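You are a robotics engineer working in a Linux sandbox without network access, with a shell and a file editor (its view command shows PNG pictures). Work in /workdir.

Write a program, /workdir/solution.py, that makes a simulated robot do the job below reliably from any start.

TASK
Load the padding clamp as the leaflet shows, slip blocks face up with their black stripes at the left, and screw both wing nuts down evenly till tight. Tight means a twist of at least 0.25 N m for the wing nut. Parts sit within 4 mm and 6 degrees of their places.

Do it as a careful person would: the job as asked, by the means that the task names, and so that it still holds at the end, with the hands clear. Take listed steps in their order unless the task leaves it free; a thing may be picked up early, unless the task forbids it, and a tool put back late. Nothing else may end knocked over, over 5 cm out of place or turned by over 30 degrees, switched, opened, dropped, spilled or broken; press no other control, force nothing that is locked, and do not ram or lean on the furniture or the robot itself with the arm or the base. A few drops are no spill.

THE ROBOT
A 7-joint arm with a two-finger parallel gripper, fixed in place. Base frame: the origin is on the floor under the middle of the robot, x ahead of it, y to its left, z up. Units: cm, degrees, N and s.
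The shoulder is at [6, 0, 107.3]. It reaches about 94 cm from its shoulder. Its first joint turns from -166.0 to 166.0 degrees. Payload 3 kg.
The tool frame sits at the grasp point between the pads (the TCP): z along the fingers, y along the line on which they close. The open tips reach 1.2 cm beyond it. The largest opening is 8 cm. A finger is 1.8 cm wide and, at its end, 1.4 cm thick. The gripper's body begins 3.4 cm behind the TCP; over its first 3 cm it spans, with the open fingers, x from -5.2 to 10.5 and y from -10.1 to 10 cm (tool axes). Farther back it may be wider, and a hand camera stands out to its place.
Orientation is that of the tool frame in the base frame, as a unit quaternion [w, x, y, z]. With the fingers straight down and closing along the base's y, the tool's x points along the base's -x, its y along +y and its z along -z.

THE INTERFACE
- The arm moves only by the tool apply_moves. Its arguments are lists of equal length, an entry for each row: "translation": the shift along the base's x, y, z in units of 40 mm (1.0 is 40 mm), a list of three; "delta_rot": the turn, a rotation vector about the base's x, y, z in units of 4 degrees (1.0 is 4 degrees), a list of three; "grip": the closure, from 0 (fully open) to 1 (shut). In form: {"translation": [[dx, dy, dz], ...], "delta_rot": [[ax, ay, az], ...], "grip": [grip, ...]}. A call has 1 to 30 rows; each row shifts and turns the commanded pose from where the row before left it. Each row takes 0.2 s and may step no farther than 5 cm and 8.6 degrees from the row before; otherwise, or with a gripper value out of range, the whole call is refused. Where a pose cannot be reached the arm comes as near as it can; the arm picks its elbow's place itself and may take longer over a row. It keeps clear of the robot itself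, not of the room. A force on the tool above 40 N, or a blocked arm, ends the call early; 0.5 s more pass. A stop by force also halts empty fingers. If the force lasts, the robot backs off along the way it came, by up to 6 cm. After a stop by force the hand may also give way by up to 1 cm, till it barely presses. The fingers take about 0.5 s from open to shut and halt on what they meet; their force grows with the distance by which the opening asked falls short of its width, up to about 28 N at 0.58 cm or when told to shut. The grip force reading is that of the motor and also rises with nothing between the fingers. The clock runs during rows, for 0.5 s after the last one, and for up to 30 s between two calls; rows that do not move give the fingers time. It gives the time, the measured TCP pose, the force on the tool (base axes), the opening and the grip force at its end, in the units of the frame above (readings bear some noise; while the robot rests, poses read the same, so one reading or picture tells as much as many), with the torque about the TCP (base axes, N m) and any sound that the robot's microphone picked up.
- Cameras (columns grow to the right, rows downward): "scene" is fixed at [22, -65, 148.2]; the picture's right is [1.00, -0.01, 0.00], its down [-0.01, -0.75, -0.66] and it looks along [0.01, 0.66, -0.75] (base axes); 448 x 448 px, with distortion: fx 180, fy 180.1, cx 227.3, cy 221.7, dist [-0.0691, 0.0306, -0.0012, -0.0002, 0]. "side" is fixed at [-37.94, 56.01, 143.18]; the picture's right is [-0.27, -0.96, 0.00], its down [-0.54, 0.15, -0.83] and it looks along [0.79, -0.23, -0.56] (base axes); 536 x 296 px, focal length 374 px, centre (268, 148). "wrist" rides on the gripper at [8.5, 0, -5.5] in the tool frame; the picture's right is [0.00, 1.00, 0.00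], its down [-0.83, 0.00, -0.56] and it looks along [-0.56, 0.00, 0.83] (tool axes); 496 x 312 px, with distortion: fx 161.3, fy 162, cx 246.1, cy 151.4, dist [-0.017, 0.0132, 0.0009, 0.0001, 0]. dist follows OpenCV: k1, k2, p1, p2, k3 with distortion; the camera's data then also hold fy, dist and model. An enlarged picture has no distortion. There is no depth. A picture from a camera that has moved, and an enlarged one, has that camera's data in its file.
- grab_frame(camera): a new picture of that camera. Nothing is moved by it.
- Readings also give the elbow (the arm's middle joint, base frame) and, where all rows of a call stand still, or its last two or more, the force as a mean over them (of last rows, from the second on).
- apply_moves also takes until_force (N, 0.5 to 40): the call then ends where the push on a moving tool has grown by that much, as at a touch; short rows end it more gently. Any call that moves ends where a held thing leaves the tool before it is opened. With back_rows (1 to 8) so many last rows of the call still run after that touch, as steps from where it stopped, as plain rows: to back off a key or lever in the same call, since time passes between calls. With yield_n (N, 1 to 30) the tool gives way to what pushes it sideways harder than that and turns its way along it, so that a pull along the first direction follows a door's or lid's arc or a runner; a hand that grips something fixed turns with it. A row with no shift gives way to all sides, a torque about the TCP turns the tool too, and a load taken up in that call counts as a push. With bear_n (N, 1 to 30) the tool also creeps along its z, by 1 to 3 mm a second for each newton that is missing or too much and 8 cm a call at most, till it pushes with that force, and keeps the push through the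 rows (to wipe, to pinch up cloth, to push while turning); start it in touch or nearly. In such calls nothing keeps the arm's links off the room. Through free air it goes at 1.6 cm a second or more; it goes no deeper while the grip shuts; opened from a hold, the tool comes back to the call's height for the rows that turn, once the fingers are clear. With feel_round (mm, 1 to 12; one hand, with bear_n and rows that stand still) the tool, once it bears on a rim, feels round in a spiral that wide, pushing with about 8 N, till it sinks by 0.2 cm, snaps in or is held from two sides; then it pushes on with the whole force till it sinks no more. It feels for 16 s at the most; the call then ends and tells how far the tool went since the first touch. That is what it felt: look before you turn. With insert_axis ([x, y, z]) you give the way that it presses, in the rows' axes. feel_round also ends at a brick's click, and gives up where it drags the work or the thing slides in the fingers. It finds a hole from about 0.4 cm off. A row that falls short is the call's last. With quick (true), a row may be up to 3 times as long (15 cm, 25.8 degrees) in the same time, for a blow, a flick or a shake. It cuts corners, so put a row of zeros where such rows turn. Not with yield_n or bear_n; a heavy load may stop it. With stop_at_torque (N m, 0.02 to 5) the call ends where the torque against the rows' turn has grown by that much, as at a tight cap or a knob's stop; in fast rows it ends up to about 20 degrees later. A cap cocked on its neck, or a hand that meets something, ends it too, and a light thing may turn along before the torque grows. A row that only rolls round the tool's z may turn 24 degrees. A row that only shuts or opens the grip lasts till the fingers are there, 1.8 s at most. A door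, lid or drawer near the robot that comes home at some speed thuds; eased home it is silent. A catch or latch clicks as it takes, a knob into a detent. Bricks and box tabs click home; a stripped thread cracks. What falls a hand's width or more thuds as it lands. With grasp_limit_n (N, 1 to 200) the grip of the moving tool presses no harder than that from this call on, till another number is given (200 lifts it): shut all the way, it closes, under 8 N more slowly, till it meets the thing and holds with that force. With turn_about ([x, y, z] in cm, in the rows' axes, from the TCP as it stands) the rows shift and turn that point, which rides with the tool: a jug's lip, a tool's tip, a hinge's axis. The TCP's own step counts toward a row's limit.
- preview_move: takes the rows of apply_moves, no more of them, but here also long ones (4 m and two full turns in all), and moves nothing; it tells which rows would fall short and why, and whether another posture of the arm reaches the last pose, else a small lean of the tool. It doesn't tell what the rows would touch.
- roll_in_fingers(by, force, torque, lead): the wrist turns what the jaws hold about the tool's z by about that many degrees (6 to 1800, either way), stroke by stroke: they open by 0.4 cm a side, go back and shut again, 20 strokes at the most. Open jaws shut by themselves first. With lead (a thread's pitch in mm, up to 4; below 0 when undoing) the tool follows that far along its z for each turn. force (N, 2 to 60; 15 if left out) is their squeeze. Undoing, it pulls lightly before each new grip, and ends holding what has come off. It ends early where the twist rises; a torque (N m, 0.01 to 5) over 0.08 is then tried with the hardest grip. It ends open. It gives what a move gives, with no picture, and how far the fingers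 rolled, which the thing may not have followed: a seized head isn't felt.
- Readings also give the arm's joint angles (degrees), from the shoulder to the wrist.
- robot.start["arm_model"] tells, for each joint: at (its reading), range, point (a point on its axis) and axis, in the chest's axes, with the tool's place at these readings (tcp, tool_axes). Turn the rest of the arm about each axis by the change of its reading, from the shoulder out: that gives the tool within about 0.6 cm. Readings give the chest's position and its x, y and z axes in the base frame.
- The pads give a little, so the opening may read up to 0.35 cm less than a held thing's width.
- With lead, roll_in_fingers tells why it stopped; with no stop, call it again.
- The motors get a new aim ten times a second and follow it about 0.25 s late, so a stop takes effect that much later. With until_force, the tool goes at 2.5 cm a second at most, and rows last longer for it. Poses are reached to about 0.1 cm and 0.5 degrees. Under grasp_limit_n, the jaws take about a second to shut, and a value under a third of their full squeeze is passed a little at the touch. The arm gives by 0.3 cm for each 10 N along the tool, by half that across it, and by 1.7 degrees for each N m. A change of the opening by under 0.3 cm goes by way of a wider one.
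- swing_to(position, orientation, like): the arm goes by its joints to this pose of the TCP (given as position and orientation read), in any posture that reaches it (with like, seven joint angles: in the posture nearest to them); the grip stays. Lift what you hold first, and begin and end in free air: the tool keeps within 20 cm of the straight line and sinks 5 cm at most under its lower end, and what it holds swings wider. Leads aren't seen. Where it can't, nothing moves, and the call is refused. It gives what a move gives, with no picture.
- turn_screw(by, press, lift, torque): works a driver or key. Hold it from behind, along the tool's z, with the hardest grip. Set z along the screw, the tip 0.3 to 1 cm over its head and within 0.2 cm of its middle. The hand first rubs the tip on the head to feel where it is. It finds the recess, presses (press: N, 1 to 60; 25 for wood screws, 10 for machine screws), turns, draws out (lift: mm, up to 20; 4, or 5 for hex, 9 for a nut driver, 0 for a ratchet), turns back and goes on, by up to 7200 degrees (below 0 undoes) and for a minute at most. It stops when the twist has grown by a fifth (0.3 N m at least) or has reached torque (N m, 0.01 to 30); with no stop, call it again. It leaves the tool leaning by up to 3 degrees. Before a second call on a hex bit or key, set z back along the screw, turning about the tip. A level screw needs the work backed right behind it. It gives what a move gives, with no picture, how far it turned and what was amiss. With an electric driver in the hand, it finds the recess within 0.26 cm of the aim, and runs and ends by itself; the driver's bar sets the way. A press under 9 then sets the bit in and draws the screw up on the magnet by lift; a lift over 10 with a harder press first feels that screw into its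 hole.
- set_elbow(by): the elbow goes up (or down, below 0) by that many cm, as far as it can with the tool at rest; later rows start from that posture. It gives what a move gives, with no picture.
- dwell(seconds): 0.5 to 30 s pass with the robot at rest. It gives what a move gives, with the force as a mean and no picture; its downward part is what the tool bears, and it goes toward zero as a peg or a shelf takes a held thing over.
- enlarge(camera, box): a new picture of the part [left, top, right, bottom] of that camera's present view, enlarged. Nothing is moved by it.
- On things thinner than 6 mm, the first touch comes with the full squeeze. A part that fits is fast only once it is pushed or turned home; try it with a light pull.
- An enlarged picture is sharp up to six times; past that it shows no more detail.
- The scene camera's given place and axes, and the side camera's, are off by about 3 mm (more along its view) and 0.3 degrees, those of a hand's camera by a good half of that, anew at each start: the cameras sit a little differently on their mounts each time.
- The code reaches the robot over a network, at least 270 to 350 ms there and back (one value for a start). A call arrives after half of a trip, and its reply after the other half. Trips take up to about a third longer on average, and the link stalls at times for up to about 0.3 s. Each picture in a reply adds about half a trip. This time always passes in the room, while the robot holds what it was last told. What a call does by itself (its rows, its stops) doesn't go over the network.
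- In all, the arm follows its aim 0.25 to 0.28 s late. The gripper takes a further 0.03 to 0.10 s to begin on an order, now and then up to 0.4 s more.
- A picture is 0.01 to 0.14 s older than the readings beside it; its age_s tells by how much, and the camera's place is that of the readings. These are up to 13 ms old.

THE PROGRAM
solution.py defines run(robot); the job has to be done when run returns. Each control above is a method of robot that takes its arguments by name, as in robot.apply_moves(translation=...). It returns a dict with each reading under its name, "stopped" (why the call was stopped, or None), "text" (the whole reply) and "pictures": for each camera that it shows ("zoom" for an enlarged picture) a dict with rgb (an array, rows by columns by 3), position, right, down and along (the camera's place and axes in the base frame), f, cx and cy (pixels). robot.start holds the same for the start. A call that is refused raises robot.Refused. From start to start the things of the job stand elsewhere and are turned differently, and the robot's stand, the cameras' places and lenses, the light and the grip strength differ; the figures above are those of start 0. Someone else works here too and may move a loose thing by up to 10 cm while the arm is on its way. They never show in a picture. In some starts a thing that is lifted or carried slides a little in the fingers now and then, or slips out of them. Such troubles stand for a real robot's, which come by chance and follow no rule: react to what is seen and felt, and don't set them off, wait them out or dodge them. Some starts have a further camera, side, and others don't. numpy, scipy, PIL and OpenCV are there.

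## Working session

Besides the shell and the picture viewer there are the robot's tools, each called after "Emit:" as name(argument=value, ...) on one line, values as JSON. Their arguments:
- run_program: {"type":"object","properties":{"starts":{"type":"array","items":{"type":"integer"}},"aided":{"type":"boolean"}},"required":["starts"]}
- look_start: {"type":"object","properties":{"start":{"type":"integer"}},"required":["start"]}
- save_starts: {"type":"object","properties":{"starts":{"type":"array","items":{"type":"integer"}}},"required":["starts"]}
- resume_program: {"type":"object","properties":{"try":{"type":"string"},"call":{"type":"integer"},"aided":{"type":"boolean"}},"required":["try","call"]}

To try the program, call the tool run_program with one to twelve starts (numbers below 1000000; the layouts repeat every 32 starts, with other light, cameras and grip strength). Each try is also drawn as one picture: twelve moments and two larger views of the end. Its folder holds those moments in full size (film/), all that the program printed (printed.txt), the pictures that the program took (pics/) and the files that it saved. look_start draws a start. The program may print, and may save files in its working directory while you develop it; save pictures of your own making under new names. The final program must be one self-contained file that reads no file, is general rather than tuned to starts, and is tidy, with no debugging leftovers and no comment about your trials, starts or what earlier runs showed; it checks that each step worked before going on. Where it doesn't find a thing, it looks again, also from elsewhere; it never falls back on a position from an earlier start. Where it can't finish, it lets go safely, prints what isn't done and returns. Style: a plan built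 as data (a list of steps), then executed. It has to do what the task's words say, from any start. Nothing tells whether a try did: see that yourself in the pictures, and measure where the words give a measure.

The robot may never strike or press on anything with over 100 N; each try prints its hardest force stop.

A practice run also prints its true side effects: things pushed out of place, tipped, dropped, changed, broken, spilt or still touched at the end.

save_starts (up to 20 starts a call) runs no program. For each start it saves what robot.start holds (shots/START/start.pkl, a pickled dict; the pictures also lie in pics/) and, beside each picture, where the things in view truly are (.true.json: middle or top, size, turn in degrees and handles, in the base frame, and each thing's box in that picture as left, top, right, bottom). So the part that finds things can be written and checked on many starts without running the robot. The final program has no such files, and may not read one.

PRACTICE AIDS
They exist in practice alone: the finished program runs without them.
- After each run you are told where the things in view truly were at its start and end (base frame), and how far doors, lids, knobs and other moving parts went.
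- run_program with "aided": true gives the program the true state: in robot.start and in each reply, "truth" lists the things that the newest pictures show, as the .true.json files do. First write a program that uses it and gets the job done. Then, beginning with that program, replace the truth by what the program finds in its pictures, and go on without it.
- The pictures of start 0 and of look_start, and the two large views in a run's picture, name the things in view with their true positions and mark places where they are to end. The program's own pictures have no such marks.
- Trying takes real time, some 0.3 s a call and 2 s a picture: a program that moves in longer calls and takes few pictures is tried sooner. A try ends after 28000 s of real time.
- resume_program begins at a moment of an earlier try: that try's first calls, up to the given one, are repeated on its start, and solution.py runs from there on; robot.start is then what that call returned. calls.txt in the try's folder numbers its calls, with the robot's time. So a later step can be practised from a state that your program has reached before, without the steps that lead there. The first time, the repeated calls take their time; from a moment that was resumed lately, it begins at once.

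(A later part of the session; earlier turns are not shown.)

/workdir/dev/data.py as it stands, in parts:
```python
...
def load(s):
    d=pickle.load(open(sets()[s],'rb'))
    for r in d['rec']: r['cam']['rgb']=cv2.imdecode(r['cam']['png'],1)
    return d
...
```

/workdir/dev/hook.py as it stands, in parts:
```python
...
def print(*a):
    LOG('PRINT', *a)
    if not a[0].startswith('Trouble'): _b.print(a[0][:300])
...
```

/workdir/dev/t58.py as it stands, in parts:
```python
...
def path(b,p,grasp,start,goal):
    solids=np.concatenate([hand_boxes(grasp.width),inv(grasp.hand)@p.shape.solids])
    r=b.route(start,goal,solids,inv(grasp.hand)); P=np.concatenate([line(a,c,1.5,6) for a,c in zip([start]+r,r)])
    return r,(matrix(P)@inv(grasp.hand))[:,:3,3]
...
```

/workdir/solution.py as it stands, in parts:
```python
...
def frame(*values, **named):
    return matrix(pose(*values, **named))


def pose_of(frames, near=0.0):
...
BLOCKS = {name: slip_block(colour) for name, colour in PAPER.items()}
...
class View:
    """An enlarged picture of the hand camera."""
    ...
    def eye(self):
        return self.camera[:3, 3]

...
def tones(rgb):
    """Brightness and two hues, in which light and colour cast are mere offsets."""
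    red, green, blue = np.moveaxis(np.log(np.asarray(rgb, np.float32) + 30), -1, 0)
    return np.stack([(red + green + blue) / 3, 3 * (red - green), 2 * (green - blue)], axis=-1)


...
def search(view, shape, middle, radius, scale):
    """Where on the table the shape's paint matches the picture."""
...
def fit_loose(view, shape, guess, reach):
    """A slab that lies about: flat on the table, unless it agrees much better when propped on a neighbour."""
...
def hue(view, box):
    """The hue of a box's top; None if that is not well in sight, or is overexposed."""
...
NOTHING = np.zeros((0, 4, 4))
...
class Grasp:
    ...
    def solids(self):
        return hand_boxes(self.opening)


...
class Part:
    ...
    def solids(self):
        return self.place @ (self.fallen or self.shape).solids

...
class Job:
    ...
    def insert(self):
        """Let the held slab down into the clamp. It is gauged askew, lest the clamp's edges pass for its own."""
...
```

View /workdir/pics/m4.png

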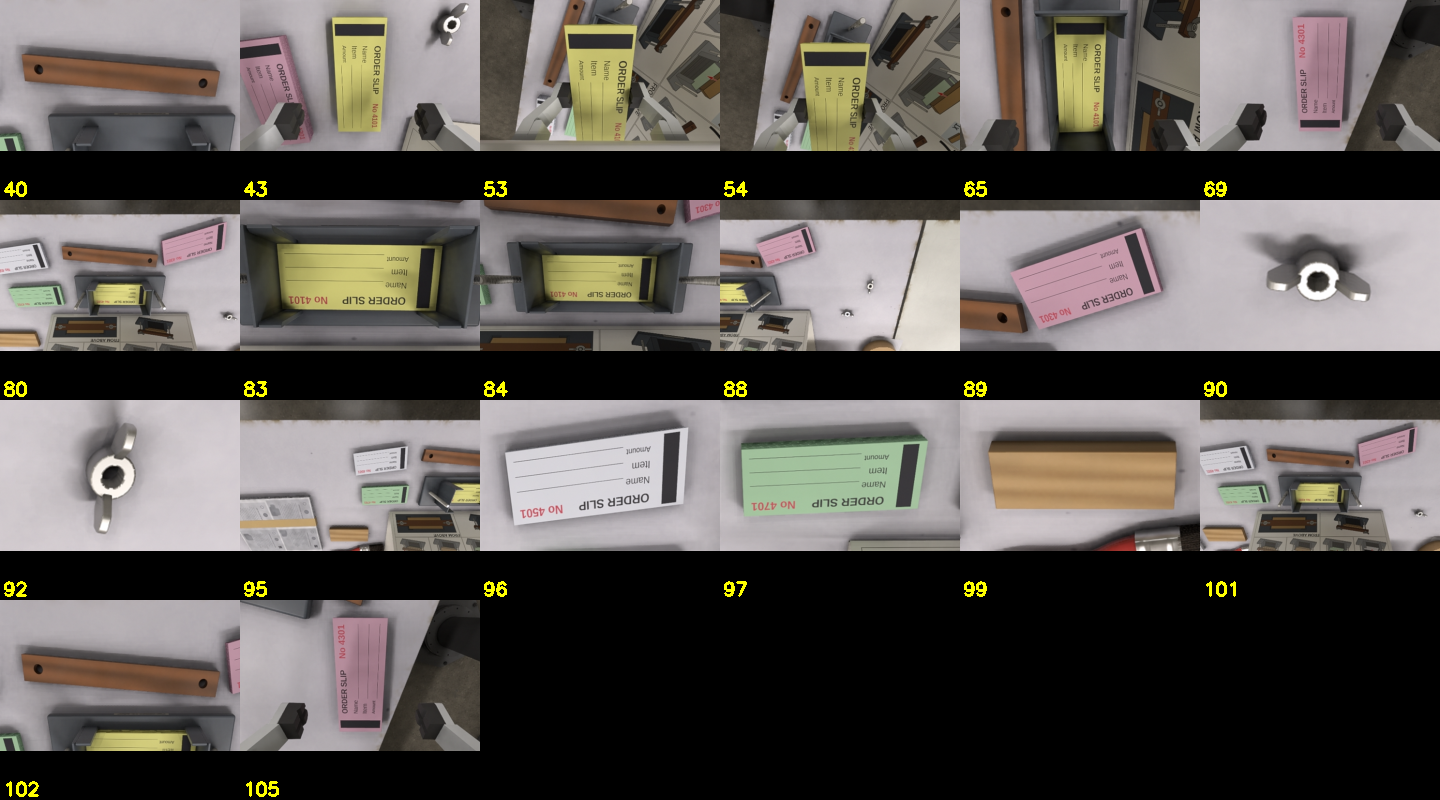

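```bash
cd /workdir && cat runs/082_start112298/pics/069_zoom.json | tr -d '\n ' | cut -c1-500; echo; cat > dev/t60.py <<'EOF'
import sys,glob,cv2,json,re,numpy as np
sys.path.insert(0,'/workdir')
from solution import *
np.set_printoptions(precision=2,suppress=True,linewidth=200)
from multiprocessing import Pool
def one(a):
    f,name=a
    j=json.load(open(f[:-4]+'.json')); rgb=np.float32(cv2.imread(f)[...,::-1])
    cam=np.eye(4); cam[:3]=np.transpose([j[k] for k in ('right','down','along','position')]); cam=frame(z=-76)@cam
    v=View(rgb*max(1,200/np.percentile(rgb,85)),j['f'],np.array([j['cx'],j['cy']])-0.5,cam,NOTHING)
    c=np.array([rgb.shape[1]/2-j['cx'],rgb.shape[0]/2-j['cy'],j['f']]); d=cam[:3,:3]@c; mid=cam[:3,3]-d*cam[2,3]/d[2]
    sh=BLOCKS[name]; out=[]
    for s in search(v,sh,mid,16,2.5)[:3]:
        p,q=fit_loose(v,sh,s,0.9); h=hue(v,p@sh.solids[0])
        if q>0.8 and (h is None or norm(h-tones(sh.colour)[1:])<0.3): return f'{f[-12:-9]} q{q:.2f} {pose_of(p)} eye z {cam[2,3]:.0f}'
for run,name in (('112298','pink'),('113323','pink'),('115373','white'),('119473','green'),('120498','white')):
    fs=[f for f in sorted(glob.glob(f'/workdir/runs/082_start{run}/pics/*_zoom.png')) if 18<int(f[-12:-9])<230]
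    with Pool(4) as P: R=[r for r in P.map(one,[(f,name) for f in fs]) if r]
    print(run,name); print('\n'.join(R))
EOF
OMP_NUM_THREADS=1 python dev/t60.py
```

```text
{"position":[30.34,42.29,92.35],"right":[-0.5077,-0.8615,0.0008],"down":[-0.818,0.4824,0.3132],"along":[-0.2703,0.1584,-0.9496],"f":294.3,"cx":250.6,"cy":124.3,"age_s":0.078}

112298 pink
023 q0.89 [ 24.26  46.17   0.   -30.61  -0.     0.  ] eye z 43
083 q0.98 [ 47.7   37.64   1.84 -45.57   0.03   0.7 ] eye z 27
089 q0.91 [ 27.42  41.81   0.   -30.44  -0.    -0.  ] eye z 43
125 q0.98 [ 47.49  37.79   3.45 -45.18   0.2    0.33] eye z 22
113323 pink
021 q0.95 [ 21.49  49.89   0.   138.74   0.    -0.  ] eye z 43
023 q0.90 [ 21.5   49.86   0.   138.76   0.    -0.  ] eye z 43
089 q0.93 [ 22.09  44.24   0.   134.9    0.     0.  ] eye z 43
128 q0.97 [ 47.64  37.68   3.44 -45.3   -0.16   0.12] eye z 22
115373 white
037 q0.90 [ 53.12  18.25   0.   -36.53   0.     0.  ] eye z 44
126 q0.96 [ 60.53  14.76   0.   -36.92  -0.     0.  ] eye z 43
127 q0.85 [ 60.51  14.71   0.   -36.85  -0.     0.  ] eye z 43
119473 green
032 q0.91 [ 65.49 -14.87  -0.   -91.68  -0.    -0.  ] eye z 43
034 q0.91 [ 65.47 -14.9   -0.   -91.73  -0.    -0.  ] eye z 43
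119 q0.91 [ 65.5  -14.85  -0.   -91.67  -0.    -0.  ] eye z 43
121 q0.91 [ 65.48 -14.87  -0.   -91.73  -0.     0.  ] eye z 43
154 q0.93 [ 65.42 -14.66  -0.   -91.74   0.     0.  ] eye z 16
175 q0.91 [ 59.93 -15.65  -0.   -96.68  -0.     0.  ] eye z 43
176 q0.91 [ 59.89 -15.69  -0.   -96.64  -0.    -0.  ] eye z 43
183 q0.94 [ 59.97 -15.56  -0.   -96.68  -0.     0.  ] eye z 16
120498 white
032 q0.97 [ 51.21  14.45  -0.   -41.76  -0.     0.  ] eye z 43
033 q0.92 [ 51.2   14.43  -0.   -41.74  -0.     0.  ] eye z 43
093 q0.99 [ 51.34  14.52  -0.   -41.76  -0.     0.  ] eye z 15
118 q0.99 [ 53.79   8.61  -0.   -41.58   0.    -0.  ] eye z 43
119 q0.99 [ 53.79   8.59  -0.   -41.59   0.    -0.  ] eye z 43
129 q0.88 [ 53.96   8.65   0.   -41.62   0.     0.  ] eye z 16
```

View /workdir/runs/082_start114348/film.png

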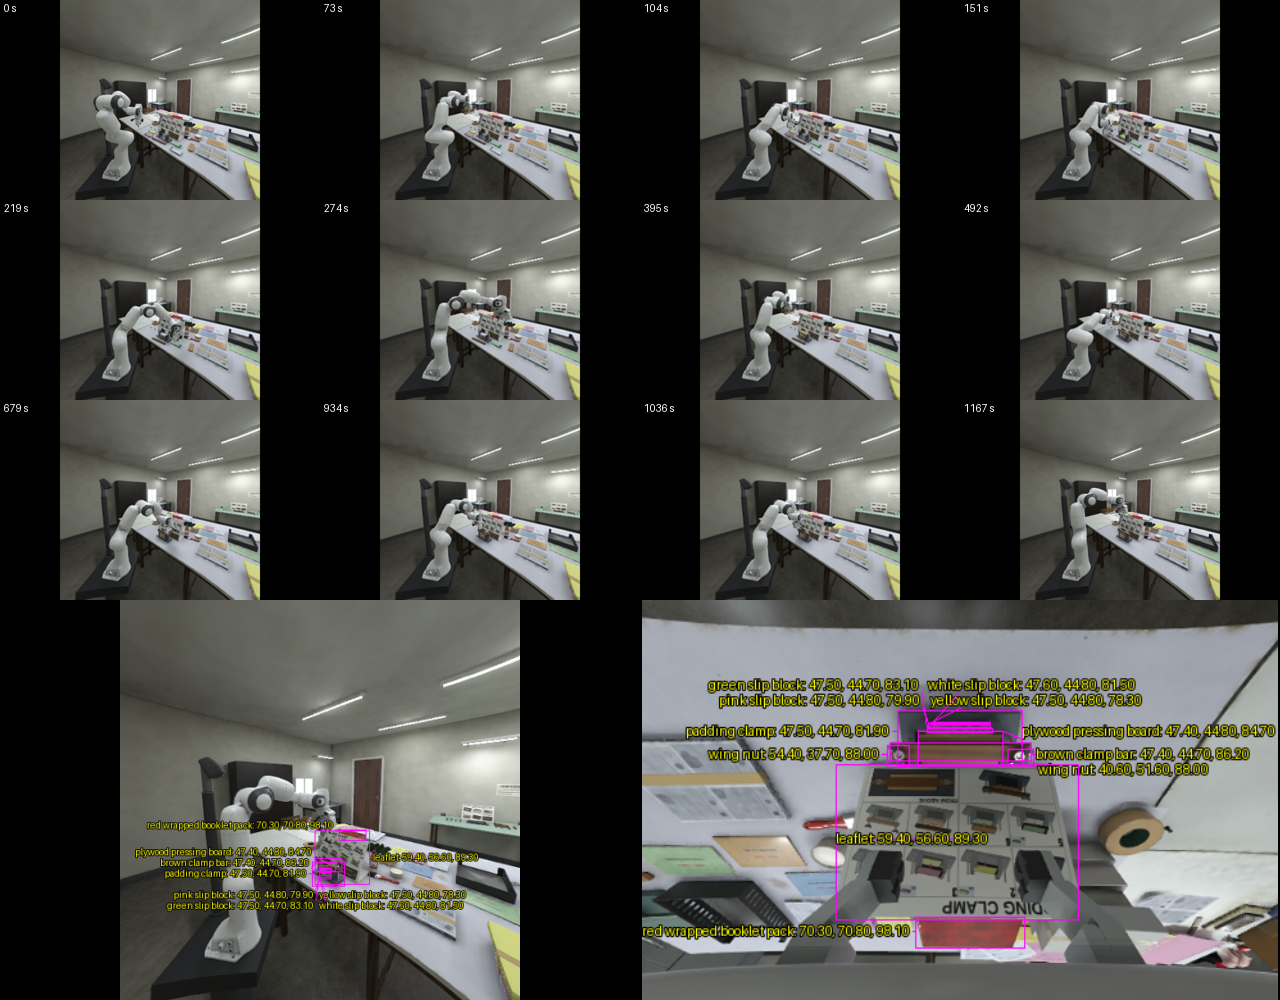

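Emit:
run_program(starts=[121523,122548,123573,124598,125623,126648,127673,128698,129723,130748])

```text
start 121523: the program ran to its end; ended at 1071 s after 441 calls; force stops 0; side effects: none; picture: runs/083_start121523/film.png
truly, at the start (base frame, cm): yellow slip block middle [35.3, 56.5, 76.8], turned -36.0 degrees; pink slip block middle [21.0, 55.1, 76.8], turned 105.0 degrees; white slip block middle [57.4, 18.0, 76.8], turned -52.0 degrees; green slip block middle [66.0, 26.1, 76.8], turned -49.0 degrees; plywood pressing board middle [79.7, 19.0, 76.8], turned 39.0 degrees; brown clamp bar middle [43.0, 33.3, 76.7], turned -47.0 degrees; wing nut middle [35.9, 70.8, 77.0], turned -46.0 degrees; wing nut middle [34.4, 78.7, 77.0], turned -87.0 degrees
truly, at the end (base frame, cm): yellow slip block middle [51.1, 41.1, 78.3], turned -45.0 degrees; pink slip block middle [51.2, 41.2, 79.9], turned -45.0 degrees; white slip block middle [51.0, 41.3, 81.5], turned -45.0 degrees; green slip block middle [51.1, 41.2, 83.1], turned -45.0 degrees; plywood pressing board middle [51.1, 41.2, 84.7], turned -45.0 degrees; brown clamp bar middle [51.2, 41.1, 86.2], turned -45.0 degrees; wing nut middle [58.0, 34.2, 88.0], turned 80.0 degrees; wing nut middle [44.1, 48.1, 88.0], turned -60.0 degrees; leaflet middle [62.4, 52.9, 89.3], turned -44.0 degrees; padding clamp middle [51.0, 41.1, 81.9], turned -45.0 degrees; red wrapped booklet pack middle [73.9, 67.3, 98.1], turned 135.0 degrees; red wrapped booklet pack middle [73.9, 67.5, 94.7], turned 135.0 degrees
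The clamp is loaded and both wing nuts are tight.

start 122548: the program ran to its end; ended at 1089 s after 445 calls; force stops 0; side effects: none; picture: runs/083_start122548/film.png
truly, at the start (base frame, cm): yellow slip block middle [30.9, 54.8, 76.8], turned -67.0 degrees; pink slip block middle [23.5, 46.7, 76.8], turned -52.0 degrees; white slip block middle [57.0, 14.8, 76.8], turned -36.0 degrees; green slip block middle [63.8, 21.4, 76.8], turned -41.0 degrees; plywood pressing board middle [75.7, 22.2, 76.8], turned -49.0 degrees; brown clamp bar middle [38.7, 30.4, 76.7], turned -35.0 degrees; wing nut middle [16.8, 60.8, 77.0], turned 141.0 degrees; wing nut middle [22.4, 67.8, 77.0], turned -150.0 degrees; padding clamp middle [47.5, 37.6, 81.9], turned -45.0 degrees; leaflet middle [59.4, 49.5, 89.3], turned -45.0 degrees
truly, at the end (base frame, cm): yellow slip block middle [47.6, 37.7, 78.3], turned -45.0 degrees; pink slip block middle [47.7, 37.6, 79.9], turned -45.0 degrees; white slip block middle [47.6, 37.6, 81.5], turned -45.0 degrees; green slip block middle [47.6, 37.7, 83.1], turned -45.0 degrees; plywood pressing board middle [47.4, 37.7, 84.7], turned -45.0 degrees; brown clamp bar middle [47.5, 37.7, 86.2], turned -45.0 degrees; wing nut middle [54.4, 30.7, 88.0], turned 76.0 degrees; wing nut middle [40.6, 44.6, 88.0], turned -76.0 degrees; padding clamp middle [47.5, 37.7, 81.9], turned -45.0 degrees; leaflet middle [59.4, 49.5, 89.3], turned -45.0 degrees; red wrapped booklet pack middle [70.3, 63.8, 98.1], turned 135.0 degrees; red wrapped booklet pack middle [70.4, 63.9, 94.7], turned 135.0 degrees
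The clamp is loaded and both wing nuts are tight.

start 123573: the program ran to its end; ended at 1074 s after 453 calls; force stops 0; side effects: none; picture: runs/083_start123573/film.png
truly, at the start (base frame, cm): yellow slip block middle [15.1, 63.9, 76.8], turned 140.0 degrees; pink slip block middle [13.0, 49.7, 76.8], turned -47.0 degrees; white slip block middle [48.5, 13.1, 76.8], turned -48.0 degrees; green slip block middle [57.5, 21.4, 76.8], turned -57.0 degrees; plywood pressing board middle [62.0, 8.1, 76.8], turned -128.0 degrees; brown clamp bar middle [33.4, 31.5, 76.7], turned -40.0 degrees; wing nut middle [28.8, 53.1, 77.0], turned -46.0 degrees; wing nut middle [27.2, 60.5, 77.0], turned 31.0 degrees
truly, at the end (base frame, cm): yellow slip block middle [40.5, 37.6, 78.3], turned -45.0 degrees; pink slip block middle [40.4, 37.8, 79.9], turned -45.0 degrees; white slip block middle [40.4, 37.8, 81.5], turned -45.0 degrees; green slip block middle [40.4, 37.8, 83.1], turned -45.0 degrees; plywood pressing board middle [40.4, 37.8, 84.7], turned -45.0 degrees; brown clamp bar middle [40.4, 37.8, 86.2], turned -45.0 degrees; wing nut middle [47.4, 30.7, 88.0], turned 82.0 degrees; wing nut middle [33.5, 44.5, 88.0], turned 99.0 degrees; padding clamp middle [40.4, 37.6, 81.9], turned -45.0 degrees; leaflet middle [52.4, 49.5, 89.3], turned -45.0 degrees; red wrapped booklet pack middle [63.3, 63.8, 98.1], turned 135.0 degrees; red wrapped booklet pack middle [63.3, 63.9, 94.7], turned 135.0 degrees
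The clamp is loaded and both wing nuts are tight.

start 124598: the program ran to its end; ended at 1221 s after 516 calls; force stops 0; side effects: none; picture: runs/083_start124598/film.png
truly, at the start (base frame, cm): yellow slip block middle [24.9, 71.1, 76.8], turned -137.0 degrees; pink slip block middle [30.6, 51.8, 76.8], turned -48.0 degrees; white slip block middle [65.3, 14.5, 76.8], turned -50.0 degrees; green slip block middle [69.6, 22.3, 76.8], turned -47.0 degrees; plywood pressing board middle [81.2, 24.8, 76.8], turned -41.0 degrees; brown clamp bar middle [42.9, 34.3, 76.7], turned -47.0 degrees; wing nut middle [32.0, 64.2, 77.0], turned 27.0 degrees; wing nut middle [41.0, 80.6, 77.0], turned 75.0 degrees
truly, at the end (base frame, cm): yellow slip block middle [51.2, 41.2, 78.3], turned -45.0 degrees; pink slip block middle [51.2, 41.2, 79.9], turned -45.0 degrees; white slip block middle [51.1, 41.1, 81.5], turned -45.0 degrees; green slip block middle [50.9, 41.2, 83.1], turned -45.0 degrees; plywood pressing board middle [51.1, 41.2, 84.7], turned -45.0 degrees; brown clamp bar middle [51.1, 41.3, 86.2], turned -45.0 degrees; wing nut middle [58.0, 34.2, 88.0], turned 78.0 degrees; wing nut middle [44.1, 48.1, 88.0], turned -90.0 degrees; padding clamp middle [51.1, 41.1, 81.9], turned -45.0 degrees; leaflet middle [63.0, 53.1, 89.3], turned -45.0 degrees; red wrapped booklet pack middle [73.9, 67.3, 98.1], turned 135.0 degrees; red wrapped booklet pack middle [73.9, 67.5, 94.7], turned 135.0 degrees
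Trouble: stopped in row 10: the held thing left the tool; the commanded pose is now the measured one
The clamp is loaded and both wing nuts are tight.

start 125623: the program ran to its end; ended at 1074 s after 436 calls; force stops 0; side effects: none; picture: runs/083_start125623/film.png
truly, at the start (base frame, cm): yellow slip block middle [23.0, 59.8, 76.8], turned -42.0 degrees; pink slip block middle [12.8, 58.1, 76.8], turned 130.0 degrees; white slip block middle [49.1, 22.6, 76.8], turned 149.0 degrees; green slip block middle [58.7, 27.9, 76.8], turned -51.0 degrees; plywood pressing board middle [72.2, 30.8, 76.8], turned 126.0 degrees; brown clamp bar middle [28.2, 44.7, 76.7], turned 133.0 degrees; wing nut middle [23.2, 74.1, 77.0], turned 67.0 degrees; wing nut middle [13.7, 77.4, 77.0], turned -36.0 degrees
truly, at the end (base frame, cm): yellow slip block middle [40.5, 44.8, 78.3], turned -45.0 degrees; pink slip block middle [40.4, 44.7, 79.9], turned -45.0 degrees; white slip block middle [40.3, 44.8, 81.5], turned -45.0 degrees; green slip block middle [40.5, 44.8, 83.1], turned -45.0 degrees; plywood pressing board middle [40.3, 44.8, 84.7], turned 135.0 degrees; brown clamp bar middle [40.5, 44.5, 86.2], turned 135.0 degrees; wing nut middle [33.5, 51.6, 88.0], turned 162.0 degrees; wing nut middle [47.4, 37.7, 88.0], turned -108.0 degrees; leaflet middle [49.2, 59.0, 89.3], turned -44.0 degrees; padding clamp middle [40.4, 44.7, 81.9], turned -45.0 degrees; red wrapped booklet pack middle [63.3, 70.8, 98.1], turned 135.0 degrees; red wrapped booklet pack middle [63.3, 71.0, 94.7], turned 135.0 degrees
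Trouble: the fingers missed the white slip block
The clamp is loaded and both wing nuts are tight.

start 126648: the program ran to its end; ended at 1102 s after 445 calls; force stops 0; side effects: none; picture: runs/083_start126648/film.png
truly, at the start (base frame, cm): yellow slip block middle [33.4, 57.4, 76.8], turned -52.0 degrees; pink slip block middle [26.4, 49.8, 76.8], turned -40.0 degrees; white slip block middle [58.6, 17.6, 76.8], turned 110.0 degrees; green slip block middle [66.4, 26.0, 76.8], turned -50.0 degrees; plywood pressing board middle [81.4, 27.8, 76.8], turned 131.0 degrees; brown clamp bar middle [43.2, 32.3, 76.7], turned -45.0 degrees; wing nut middle [46.2, 72.3, 77.0], turned 67.0 degrees; wing nut middle [32.2, 71.3, 77.0], turned -48.0 degrees
truly, at the end (base frame, cm): yellow slip block middle [51.2, 41.2, 78.3], turned -45.0 degrees; pink slip block middle [51.0, 41.2, 79.9], turned -45.0 degrees; white slip block middle [51.1, 41.0, 81.5], turned -45.0 degrees; green slip block middle [51.0, 41.2, 83.1], turned -45.0 degrees; plywood pressing board middle [51.0, 41.2, 84.7], turned 135.0 degrees; brown clamp bar middle [51.0, 41.0, 86.2], turned -45.0 degrees; wing nut middle [44.2, 48.1, 88.0], turned 102.0 degrees; wing nut middle [58.0, 34.2, 88.0], turned -101.0 degrees; padding clamp middle [51.1, 41.1, 81.9], turned -45.0 degrees; leaflet middle [63.0, 53.1, 89.3], turned -45.0 degrees; red wrapped booklet pack middle [73.9, 67.3, 98.1], turned 135.0 degrees; red wrapped booklet pack middle [73.9, 67.5, 94.7], turned 135.0 degrees
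The clamp is loaded and both wing nuts are tight.

start 127673: the program ran to its end; ended at 1133 s after 455 calls; force stops 0; side effects: none; picture: runs/083_start127673/film.png
truly, at the start (base frame, cm): yellow slip block middle [17.5, 68.0, 76.8], turned -43.0 degrees; pink slip block middle [10.2, 63.3, 76.8], turned -50.0 degrees; white slip block middle [44.7, 26.1, 76.8], turned -44.0 degrees; green slip block middle [54.2, 28.0, 76.8], turned -36.0 degrees; plywood pressing board middle [65.5, 34.0, 76.8], turned -53.0 degrees; brown clamp bar middle [31.0, 41.8, 76.7], turned -45.0 degrees; wing nut middle [21.8, 76.5, 77.0], turned -134.0 degrees; wing nut middle [27.8, 80.2, 77.0], turned -96.0 degrees; padding clamp middle [36.9, 48.2, 81.9], turned -45.0 degrees; leaflet middle [47.3, 60.9, 89.3], turned -46.0 degrees
truly, at the end (base frame, cm): yellow slip block middle [37.0, 48.3, 78.3], turned -45.0 degrees; pink slip block middle [36.9, 48.2, 79.9], turned -45.0 degrees; white slip block middle [36.9, 48.3, 81.5], turned -45.0 degrees; green slip block middle [36.9, 48.2, 83.1], turned -45.0 degrees; plywood pressing board middle [36.9, 48.2, 84.7], turned -45.0 degrees; brown clamp bar middle [36.9, 48.1, 86.2], turned -45.0 degrees; wing nut middle [43.8, 41.3, 88.0], turned 173.0 degrees; wing nut middle [30.0, 55.1, 88.0], turned -68.0 degrees; leaflet middle [47.3, 60.9, 89.3], turned -46.0 degrees; padding clamp middle [36.9, 48.2, 81.9], turned -45.0 degrees; red wrapped booklet pack middle [59.7, 74.4, 98.1], turned 135.0 degrees; red wrapped booklet pack middle [59.8, 74.5, 94.7], turned 135.0 degrees
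The clamp is loaded and both wing nuts are tight.

start 128698: the program ran to its end; ended at 1144 s after 473 calls; force stops 0; side effects: none; picture: runs/083_start128698/film.png
truly, at the start (base frame, cm): yellow slip block middle [36.9, 61.9, 76.8], turned -43.0 degrees; pink slip block middle [28.3, 54.9, 76.8], turned -45.0 degrees; white slip block middle [62.5, 21.2, 76.8], turned -35.0 degrees; green slip block middle [69.7, 28.0, 76.8], turned -37.0 degrees; plywood pressing board middle [87.2, 20.7, 76.8], turned -137.0 degrees; brown clamp bar middle [45.0, 38.7, 76.7], turned -48.0 degrees; wing nut middle [42.3, 70.8, 77.0], turned 85.0 degrees; wing nut middle [28.2, 69.3, 77.0], turned -165.0 degrees
truly, at the end (base frame, cm): yellow slip block middle [54.7, 44.8, 78.3], turned -45.0 degrees; pink slip block middle [54.5, 44.7, 79.9], turned -45.0 degrees; white slip block middle [54.6, 44.8, 81.5], turned -45.0 degrees; green slip block middle [54.7, 44.7, 83.1], turned -45.0 degrees; plywood pressing board middle [54.7, 44.7, 84.7], turned 135.0 degrees; brown clamp bar middle [54.6, 44.7, 86.2], turned -45.0 degrees; wing nut middle [47.7, 51.7, 88.0], turned 140.0 degrees; wing nut middle [61.5, 37.7, 87.9], turned -130.0 degrees; padding clamp middle [54.6, 44.7, 81.9], turned -45.0 degrees; leaflet middle [66.5, 56.6, 89.3], turned -45.0 degrees; red wrapped booklet pack middle [77.4, 70.8, 98.1], turned 135.0 degrees; red wrapped booklet pack middle [77.4, 71.0, 94.7], turned 135.0 degrees
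Trouble: stopped in row 8: the held thing left the tool; the commanded pose is now the measured one
The clamp is loaded and both wing nuts are tight.

start 129723: the program ran to its end; ended at 1154 s after 484 calls; force stops 0; side effects: none; picture: runs/083_start129723/film.png
truly, at the start (base frame, cm): yellow slip block middle [22.2, 58.4, 76.8], turned -61.0 degrees; pink slip block middle [13.6, 53.5, 76.8], turned 137.0 degrees; white slip block middle [52.1, 18.2, 76.8], turned 167.0 degrees; green slip block middle [55.7, 29.4, 76.8], turned -46.0 degrees; plywood pressing board middle [70.3, 25.0, 76.8], turned 30.0 degrees; brown clamp bar middle [34.5, 35.7, 76.7], turned -38.0 degrees; wing nut middle [33.7, 74.2, 77.0], turned 25.0 degrees; wing nut middle [28.2, 78.9, 77.0], turned 167.0 degrees
truly, at the end (base frame, cm): yellow slip block middle [40.5, 44.8, 78.3], turned -45.0 degrees; pink slip block middle [40.5, 44.8, 79.9], turned -45.0 degrees; white slip block middle [40.5, 44.8, 81.5], turned -45.0 degrees; green slip block middle [40.5, 44.6, 83.1], turned -45.0 degrees; plywood pressing board middle [40.5, 44.8, 84.7], turned -45.0 degrees; brown clamp bar middle [40.4, 44.9, 86.2], turned -45.0 degrees; wing nut middle [33.5, 51.6, 88.0], turned 97.0 degrees; wing nut middle [47.4, 37.8, 88.0], turned -93.0 degrees; padding clamp middle [40.4, 44.7, 81.9], turned -45.0 degrees; leaflet middle [52.4, 56.6, 89.3], turned -45.0 degrees; red wrapped booklet pack middle [63.3, 70.8, 98.1], turned 135.0 degrees; red wrapped booklet pack middle [63.3, 71.0, 94.7], turned 135.0 degrees
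Trouble: the fingers met something above the white slip block
The clamp is loaded and both wing nuts are tight.

start 130748: the program ran to its end; ended at 1074 s after 445 calls; force stops 0; side effects: none; picture: runs/083_start130748/film.png
truly, at the start (base frame, cm): yellow slip block middle [31.7, 62.1, 76.8], turned -43.0 degrees; pink slip block middle [21.5, 56.8, 76.8], turned -43.0 degrees; white slip block middle [52.5, 23.5, 76.8], turned 142.0 degrees; green slip block middle [65.0, 27.7, 76.8], turned -48.0 degrees; plywood pressing board middle [79.0, 22.7, 76.8], turned -124.0 degrees; brown clamp bar middle [36.2, 37.8, 76.7], turned -59.0 degrees; wing nut middle [41.6, 76.7, 77.0], turned 160.0 degrees; wing nut middle [27.7, 75.5, 77.0], turned -33.0 degrees; padding clamp middle [47.5, 44.7, 81.9], turned -45.0 degrees; leaflet middle [59.4, 56.6, 89.3], turned -45.0 degrees; red wrapped booklet pack middle [70.3, 70.8, 98.1], turned 135.0 degrees
truly, at the end (base frame, cm): yellow slip block middle [47.5, 44.8, 78.3], turned -45.0 degrees; pink slip block middle [47.5, 44.7, 79.9], turned -45.0 degrees; white slip block middle [47.5, 44.8, 81.5], turned -45.0 degrees; green slip block middle [47.6, 44.7, 83.1], turned -45.0 degrees; plywood pressing board middle [47.5, 44.8, 84.7], turned -45.0 degrees; brown clamp bar middle [47.5, 44.9, 86.2], turned -45.0 degrees; wing nut middle [40.6, 51.6, 88.0], turned -85.0 degrees; wing nut middle [54.4, 37.7, 88.0], turned 84.0 degrees; padding clamp middle [47.5, 44.7, 81.9], turned -45.0 degrees; leaflet middle [59.4, 56.6, 89.3], turned -45.0 degrees; red wrapped booklet pack middle [70.3, 70.8, 98.1], turned 135.0 degrees
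The clamp is loaded and both wing nuts are tight.
```

Emit:
run_program(starts=[131773,132798,133823,134848,135873,136898,137923,138948,139973,140998])

```text
start 131773: the program ran to its end; ended at 1254 s after 524 calls; force stops 0; side effects: none; picture: runs/084_start131773/film.png
truly, at the start (base frame, cm): yellow slip block middle [29.8, 55.3, 76.8], turned -54.0 degrees; pink slip block middle [21.6, 49.2, 76.8], turned -34.0 degrees; white slip block middle [56.7, 13.6, 76.8], turned -41.0 degrees; green slip block middle [63.0, 20.5, 76.8], turned -50.0 degrees; plywood pressing board middle [78.2, 14.8, 76.8], turned -166.0 degrees; brown clamp bar middle [42.2, 28.8, 76.7], turned -38.0 degrees; wing nut middle [32.0, 63.6, 77.0], turned 128.0 degrees; wing nut middle [40.9, 74.0, 77.0], turned -143.0 degrees
truly, at the end (base frame, cm): yellow slip block middle [47.6, 37.5, 78.3], turned -45.0 degrees; pink slip block middle [47.7, 37.7, 79.9], turned -45.0 degrees; white slip block middle [47.5, 37.5, 81.5], turned -45.0 degrees; green slip block middle [47.5, 37.5, 83.1], turned -45.0 degrees; plywood pressing board middle [47.4, 37.6, 84.7], turned 135.0 degrees; brown clamp bar middle [47.5, 37.6, 86.2], turned -45.0 degrees; wing nut middle [54.4, 30.6, 88.0], turned -125.0 degrees; wing nut middle [40.7, 44.6, 87.9], turned -21.0 degrees; leaflet middle [56.5, 51.4, 89.3], turned -44.0 degrees; padding clamp middle [47.5, 37.6, 81.9], turned -45.0 degrees; red wrapped booklet pack middle [70.3, 63.8, 98.1], turned 135.0 degrees; red wrapped booklet pack middle [70.4, 63.9, 94.7], turned 135.0 degrees
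Trouble: stopped in row 8: the held thing left the tool; the commanded pose is now the measured one
The clamp is loaded and both wing nuts are tight.

start 132798: the program ran to its end; ended at 1150 s after 472 calls; force stops 0; side effects: none; picture: runs/084_start132798/film.png
truly, at the start (base frame, cm): yellow slip block middle [28.1, 56.0, 76.8], turned -38.0 degrees; pink slip block middle [24.4, 44.5, 76.8], turned -39.0 degrees; white slip block middle [61.7, 11.2, 76.8], turned -39.0 degrees; green slip block middle [65.7, 20.9, 76.8], turned -40.0 degrees; plywood pressing board middle [77.4, 25.7, 76.8], turned 95.0 degrees; brown clamp bar middle [42.2, 25.4, 76.7], turned -33.0 degrees; wing nut middle [41.8, 67.4, 77.0], turned 132.0 degrees; wing nut middle [34.7, 67.2, 77.0], turned 69.0 degrees
truly, at the end (base frame, cm): yellow slip block middle [47.7, 37.7, 78.3], turned -45.0 degrees; pink slip block middle [47.6, 37.7, 79.9], turned -45.0 degrees; white slip block middle [47.7, 37.6, 81.5], turned -45.0 degrees; green slip block middle [47.6, 37.7, 83.1], turned -45.0 degrees; plywood pressing board middle [47.6, 37.7, 84.7], turned 135.0 degrees; brown clamp bar middle [47.6, 37.7, 86.2], turned -45.0 degrees; wing nut middle [40.6, 44.6, 88.0], turned -86.0 degrees; wing nut middle [54.5, 30.7, 88.0], turned 139.0 degrees; padding clamp middle [47.5, 37.6, 81.9], turned -45.0 degrees; leaflet middle [59.4, 49.5, 89.3], turned -45.0 degrees; red wrapped booklet pack middle [70.3, 63.8, 98.1], turned 135.0 degrees; red wrapped booklet pack middle [70.4, 63.9, 94.7], turned 135.0 degrees
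Trouble: stopped in row 9: the held thing left the tool; the commanded pose is now the measured one
The clamp is loaded and both wing nuts are tight.

start 133823: the program ran to its end; ended at 639 s after 275 calls; force stops 0; side effects: none; picture: runs/084_start133823/film.png
truly, at the start (base frame, cm): yellow slip block middle [27.1, 62.4, 76.8], turned -44.0 degrees; pink slip block middle [22.4, 53.5, 76.8], turned 126.0 degrees; white slip block middle [62.3, 14.8, 76.8], turned 121.0 degrees; green slip block middle [70.0, 24.2, 76.8], turned 128.0 degrees; plywood pressing board middle [78.8, 27.9, 76.8], turned -44.0 degrees; brown clamp bar middle [39.3, 38.2, 76.7], turned -60.0 degrees; wing nut middle [29.3, 71.2, 77.0], turned 48.0 degrees; wing nut middle [24.5, 75.4, 77.0], turned 144.0 degrees; padding clamp middle [47.5, 44.7, 81.9], turned -45.0 degrees
truly, at the end (base frame, cm): yellow slip block middle [47.6, 44.7, 78.4], turned -45.0 degrees; pink slip block middle [47.6, 44.7, 80.0], turned -45.0 degrees; white slip block middle [47.6, 44.7, 81.6], turned -45.0 degrees; green slip block middle [47.4, 44.7, 83.2], turned -45.0 degrees; plywood pressing board middle [84.8, 32.4, 76.8], turned -34.0 degrees; brown clamp bar middle [39.3, 38.2, 76.7], turned -60.0 degrees; wing nut middle [29.3, 71.2, 77.0], turned 48.0 degrees; wing nut middle [24.5, 75.4, 77.0], turned 144.0 degrees; padding clamp middle [47.5, 44.7, 81.9], turned -45.0 degrees; leaflet middle [59.4, 56.6, 89.3], turned -45.0 degrees; red wrapped booklet pack middle [70.3, 70.8, 98.1], turned 135.0 degrees; red wrapped booklet pack middle [70.4, 71.0, 94.7], turned 135.0 degrees
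Trouble: the fingers met something above the pressing board
Trouble: the hand cannot get at the pressing board
Trouble: the hand cannot get at the pressing board
Trouble: the hand cannot get at the pressing board
Trouble: the hand cannot get at the pressing board
Trouble: the hand cannot get at the pressing board
Trouble: the hand cannot get at the pressing board
Trouble: the hand cannot get at the pressing board
Not done: lay on the pressing board; put the clamp bar over the studs; start the right wing nut; start the left wing nut; screw both wing nuts down evenly till tight; try both wing nuts once more; take the hand away

start 134848: the program ran to its end; ended at 1104 s after 460 calls; force stops 0; side effects: none; picture: runs/084_start134848/film.png
truly, at the start (base frame, cm): yellow slip block middle [31.4, 52.1, 76.8], turned -50.0 degrees; pink slip block middle [21.8, 50.1, 76.8], turned -47.0 degrees; white slip block middle [63.9, 9.0, 76.8], turned 132.0 degrees; green slip block middle [66.6, 19.8, 76.8], turned -34.0 degrees; plywood pressing board middle [77.2, 23.0, 76.8], turned -52.0 degrees; brown clamp bar middle [37.4, 33.1, 76.7], turned -40.0 degrees; wing nut middle [35.6, 62.6, 77.0], turned 99.0 degrees; wing nut middle [24.3, 70.2, 77.0], turned 168.0 degrees; padding clamp middle [47.5, 37.6, 81.9], turned -45.0 degrees; leaflet middle [59.4, 49.5, 89.3], turned -45.0 degrees
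truly, at the end (base frame, cm): yellow slip block middle [47.6, 37.5, 78.3], turned -45.0 degrees; pink slip block middle [47.6, 37.5, 79.9], turned -45.0 degrees; white slip block middle [47.5, 37.5, 81.5], turned -45.0 degrees; green slip block middle [47.5, 37.7, 83.1], turned -45.0 degrees; plywood pressing board middle [47.6, 37.6, 84.7], turned -45.0 degrees; brown clamp bar middle [47.5, 37.6, 86.2], turned -45.0 degrees; wing nut middle [40.6, 44.6, 87.9], turned 159.0 degrees; wing nut middle [54.4, 30.7, 88.0], turned -103.0 degrees; padding clamp middle [47.5, 37.6, 81.9], turned -45.0 degrees; leaflet middle [59.4, 49.5, 89.3], turned -45.0 degrees; red wrapped booklet pack middle [70.3, 63.8, 98.1], turned 135.0 degrees; red wrapped booklet pack middle [70.4, 63.9, 94.7], turned 135.0 degrees
The clamp is loaded and both wing nuts are tight.

start 135873: the program ran to its end; ended at 1096 s after 448 calls; force stops 0; side effects: none; picture: runs/084_start135873/film.png
truly, at the start (base frame, cm): yellow slip block middle [28.4, 60.6, 76.8], turned -35.0 degrees; pink slip block middle [24.4, 50.7, 76.8], turned -33.0 degrees; white slip block middle [63.2, 14.3, 76.8], turned -65.0 degrees; green slip block middle [65.6, 25.4, 76.8], turned 138.0 degrees; plywood pressing board middle [80.3, 30.5, 76.8], turned -17.0 degrees; brown clamp bar middle [43.4, 30.9, 76.7], turned 145.0 degrees; wing nut middle [32.4, 68.1, 77.0], turned 46.0 degrees; wing nut middle [32.0, 75.9, 77.0], turned 60.0 degrees; padding clamp middle [47.5, 44.7, 81.9], turned -45.0 degrees
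truly, at the end (base frame, cm): yellow slip block middle [47.6, 44.8, 78.3], turned -45.0 degrees; pink slip block middle [47.6, 44.8, 79.9], turned -45.0 degrees; white slip block middle [47.6, 44.8, 81.5], turned -45.0 degrees; green slip block middle [47.5, 44.8, 83.1], turned -45.0 degrees; plywood pressing board middle [47.5, 44.7, 84.7], turned -45.0 degrees; brown clamp bar middle [47.5, 44.9, 86.2], turned 135.0 degrees; wing nut middle [54.4, 37.8, 88.0], turned -97.0 degrees; wing nut middle [40.6, 51.6, 88.0], turned -80.0 degrees; padding clamp middle [47.5, 44.7, 81.9], turned -45.0 degrees; leaflet middle [59.4, 56.6, 89.3], turned -45.0 degrees; red wrapped booklet pack middle [70.3, 70.8, 98.1], turned 135.0 degrees; red wrapped booklet pack middle [70.4, 71.0, 94.7], turned 135.0 degrees
The clamp is loaded and both wing nuts are tight.

start 136898: the program ran to its end; ended at 1085 s after 458 calls; force stops 0; side effects: none; picture: runs/084_start136898/film.png
truly, at the start (base frame, cm): yellow slip block middle [33.7, 46.9, 76.8], turned -22.0 degrees; pink slip block middle [21.4, 43.3, 76.8], turned 135.0 degrees; white slip block middle [62.8, 7.5, 76.8], turned 122.0 degrees; green slip block middle [68.0, 17.1, 76.8], turned -59.0 degrees; plywood pressing board middle [77.6, 20.7, 76.8], turned -41.0 degrees; brown clamp bar middle [46.2, 25.0, 76.7], turned -53.0 degrees; wing nut middle [26.1, 61.3, 77.0], turned 24.0 degrees; wing nut middle [25.6, 69.2, 77.0], turned 87.0 degrees
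truly, at the end (base frame, cm): yellow slip block middle [51.1, 34.1, 78.3], turned -45.0 degrees; pink slip block middle [51.2, 34.1, 79.9], turned -45.0 degrees; white slip block middle [51.2, 34.0, 81.5], turned -45.0 degrees; green slip block middle [51.2, 34.1, 83.1], turned -45.0 degrees; plywood pressing board middle [50.9, 34.2, 84.7], turned -45.0 degrees; brown clamp bar middle [51.2, 34.1, 86.2], turned -45.0 degrees; wing nut middle [57.9, 27.1, 88.0], turned 72.0 degrees; wing nut middle [44.1, 41.0, 88.0], turned -92.0 degrees; leaflet middle [60.4, 47.7, 89.3], turned -45.0 degrees; padding clamp middle [51.0, 34.1, 81.9], turned -45.0 degrees; red wrapped booklet pack middle [73.9, 60.2, 98.1], turned 135.0 degrees; red wrapped booklet pack middle [73.9, 60.4, 94.7], turned 135.0 degrees
The clamp is loaded and both wing nuts are tight.

start 137923: the program ran to its end; ended at 1066 s after 447 calls; force stops 0; side effects: none; picture: runs/084_start137923/film.png
truly, at the start (base frame, cm): yellow slip block middle [18.2, 59.2, 76.8], turned -46.0 degrees; pink slip block middle [6.3, 56.1, 76.8], turned -79.0 degrees; white slip block middle [41.8, 19.0, 76.8], turned 122.0 degrees; green slip block middle [47.1, 27.8, 76.8], turned 134.0 degrees; plywood pressing board middle [65.9, 27.2, 76.8], turned -165.0 degrees; brown clamp bar middle [22.6, 39.4, 76.7], turned -36.0 degrees; wing nut middle [26.4, 73.0, 77.0], turned 59.0 degrees; wing nut middle [21.0, 76.0, 77.0], turned 51.0 degrees; padding clamp middle [33.4, 44.7, 81.9], turned -45.0 degrees; leaflet middle [45.3, 56.6, 89.3], turned -45.0 degrees; red wrapped booklet pack middle [56.2, 70.8, 98.1], turned 135.0 degrees; red wrapped booklet pack middle [56.2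, 71.0, 94.7], turned 135.0 degrees; red wrapped booklet pack middle [56.0, 70.9, 91.3], turned 133.0 degrees; paste brush middle [73.5, 39.6, 76.8], turned 143.0 degrees; red wrapped booklet pack middle [55.8, 71.2, 87.9], turned 135.0 degrees; glue bottle middle [72.1, 55.2, 84.7], turned 155.0 degrees
truly, at the end (base frame, cm): yellow slip block middle [33.4, 44.8, 78.3], turned -45.0 degrees; pink slip block middle [33.3, 44.7, 79.9], turned -45.0 degrees; white slip block middle [33.4, 44.8, 81.5], turned -45.0 degrees; green slip block middle [33.3, 44.8, 83.1], turned -45.0 degrees; plywood pressing board middle [33.3, 44.8, 84.7], turned 135.0 degrees; brown clamp bar middle [33.4, 44.6, 86.2], turned -45.0 degrees; wing nut middle [26.4, 51.6, 87.9], turned 174.0 degrees; wing nut middle [40.3, 37.7, 88.0], turned -83.0 degrees; padding clamp middle [33.4, 44.7, 81.9], turned -45.0 degrees; leaflet middle [45.3, 56.6, 89.3], turned -45.0 degrees; red wrapped booklet pack middle [56.2, 70.8, 98.1], turned 135.0 degrees; red wrapped booklet pack middle [56.2, 71.0, 94.7], turned 135.0 degrees
The clamp is loaded and both wing nuts are tight.

start 138948: the program ran to its end; ended at 1066 s after 447 calls; force stops 0; side effects: none; picture: runs/084_start138948/film.png
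truly, at the start (base frame, cm): yellow slip block middle [29.9, 48.6, 76.8], turned -38.0 degrees; pink slip block middle [23.8, 38.8, 76.8], turned -76.0 degrees; white slip block middle [58.3, 3.7, 76.8], turned -42.0 degrees; green slip block middle [66.4, 10.3, 76.8], turned -25.0 degrees; plywood pressing board middle [79.4, 14.4, 76.8], turned 128.0 degrees; brown clamp bar middle [40.5, 23.4, 76.7], turned -54.0 degrees; wing nut middle [36.8, 59.5, 77.0], turned 160.0 degrees; wing nut middle [16.3, 55.1, 77.0], turned -78.0 degrees; padding clamp middle [47.5, 30.5, 81.9], turned -45.0 degrees; leaflet middle [59.4, 42.5, 89.3], turned -45.0 degrees; white booklet parcel middle [52.1, 78.7, 97.7], turned 131.0 degrees
truly, at the end (base frame, cm): yellow slip block middle [47.6, 30.6, 78.3], turned -45.0 degrees; pink slip block middle [47.5, 30.7, 79.9], turned -45.0 degrees; white slip block middle [47.5, 30.5, 81.5], turned -45.0 degrees; green slip block middle [47.4, 30.5, 83.1], turned -45.0 degrees; plywood pressing board middle [47.5, 30.3, 84.7], turned 135.0 degrees; brown clamp bar middle [47.5, 30.7, 86.2], turned -45.0 degrees; wing nut middle [40.6, 37.5, 88.0], turned -95.0 degrees; wing nut middle [54.4, 23.6, 88.0], turned -108.0 degrees; padding clamp middle [47.5, 30.5, 81.9], turned -45.0 degrees; leaflet middle [59.4, 42.5, 89.3], turned -45.0 degrees; red wrapped booklet pack middle [70.3, 56.7, 98.1], turned 135.0 degrees; red wrapped booklet pack middle [70.4, 56.9, 94.7], turned 135.0 degrees
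The clamp is loaded and both wing nuts are tight.

start 139973: the program ran to its end; ended at 1093 s after 471 calls; force stops 0; side effects: none; picture: runs/084_start139973/film.png
truly, at the start (base frame, cm): yellow slip block middle [35.4, 56.9, 76.8], turned -47.0 degrees; pink slip block middle [24.4, 55.0, 76.8], turned 118.0 degrees; white slip block middle [63.1, 17.0, 76.8], turned -52.0 degrees; green slip block middle [70.9, 21.3, 76.8], turned -50.0 degrees; plywood pressing board middle [81.5, 24.5, 76.8], turned 140.0 degrees; brown clamp bar middle [47.0, 31.7, 76.7], turned -49.0 degrees; wing nut middle [37.0, 66.2, 77.0], turned -34.0 degrees; wing nut middle [32.4, 76.2, 77.0], turned 75.0 degrees; padding clamp middle [51.1, 41.2, 81.9], turned -45.0 degrees; leaflet middle [63.0, 53.1, 89.3], turned -45.0 degrees
truly, at the end (base frame, cm): yellow slip block middle [51.1, 41.3, 78.3], turned -45.0 degrees; pink slip block middle [51.1, 41.3, 79.9], turned -45.0 degrees; white slip block middle [51.0, 41.1, 81.5], turned -45.0 degrees; green slip block middle [51.1, 41.1, 83.1], turned -45.0 degrees; plywood pressing board middle [51.0, 41.2, 84.7], turned 135.0 degrees; brown clamp bar middle [51.2, 41.1, 86.2], turned -45.0 degrees; wing nut middle [58.0, 34.2, 88.0], turned 74.0 degrees; wing nut middle [44.1, 48.1, 88.0], turned -95.0 degrees; padding clamp middle [51.0, 41.1, 81.9], turned -45.0 degrees; leaflet middle [63.0, 53.1, 89.3], turned -45.0 degrees; red wrapped booklet pack middle [73.9, 67.3, 98.1], turned 135.0 degrees; red wrapped booklet pack middle [73.9, 67.5, 94.7], turned 135.0 degrees
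The clamp is loaded and both wing nuts are tight.

start 140998: the program ran to its end; ended at 1403 s after 575 calls; force stops 0; side effects: none; picture: runs/084_start140998/film.png
truly, at the start (base frame, cm): yellow slip block middle [29.0, 67.5, 76.8], turned 141.0 degrees; pink slip block middle [23.9, 53.4, 76.8], turned -76.0 degrees; white slip block middle [60.9, 14.1, 76.8], turned -45.0 degrees; green slip block middle [65.7, 25.7, 76.8], turned -66.0 degrees; plywood pressing board middle [79.7, 16.1, 76.8], turned 47.0 degrees; brown clamp bar middle [46.3, 29.4, 76.7], turned 141.0 degrees; wing nut middle [42.6, 75.0, 77.0], turned -144.0 degrees; wing nut middle [29.8, 75.6, 77.0], turned -42.0 degrees; padding clamp middle [51.1, 41.2, 81.9], turned -45.0 degrees
truly, at the end (base frame, cm): yellow slip block middle [51.2, 41.2, 78.3], turned -45.0 degrees; pink slip block middle [51.1, 41.3, 79.9], turned -45.0 degrees; white slip block middle [51.1, 41.3, 81.5], turned -45.0 degrees; green slip block middle [51.2, 41.2, 83.1], turned -45.0 degrees; plywood pressing board middle [51.0, 41.3, 84.7], turned 135.0 degrees; brown clamp bar middle [51.2, 41.1, 86.2], turned 135.0 degrees; wing nut middle [44.2, 48.1, 88.0], turned 94.0 degrees; wing nut middle [58.0, 34.2, 88.0], turned -37.0 degrees; leaflet middle [61.3, 54.6, 89.3], turned -45.0 degrees; padding clamp middle [51.1, 41.1, 81.9], turned -45.0 degrees; red wrapped booklet pack middle [73.9, 67.3, 98.1], turned 135.0 degrees; red wrapped booklet pack middle [73.9, 67.5, 94.7], turned 135.0 degrees
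Trouble: stopped in row 9: the held thing left the tool; the commanded pose is now the measured one
Trouble: stopped in row 12: the held thing left the tool; the commanded pose is now the measured one
Trouble: the pressing board does not lie in its place
Trouble: the fingers missed the clamp bar
Trouble: stopped in row 24: the held thing left the tool; the commanded pose is now the measured one
The clamp is loaded and both wing nuts are tight.
```

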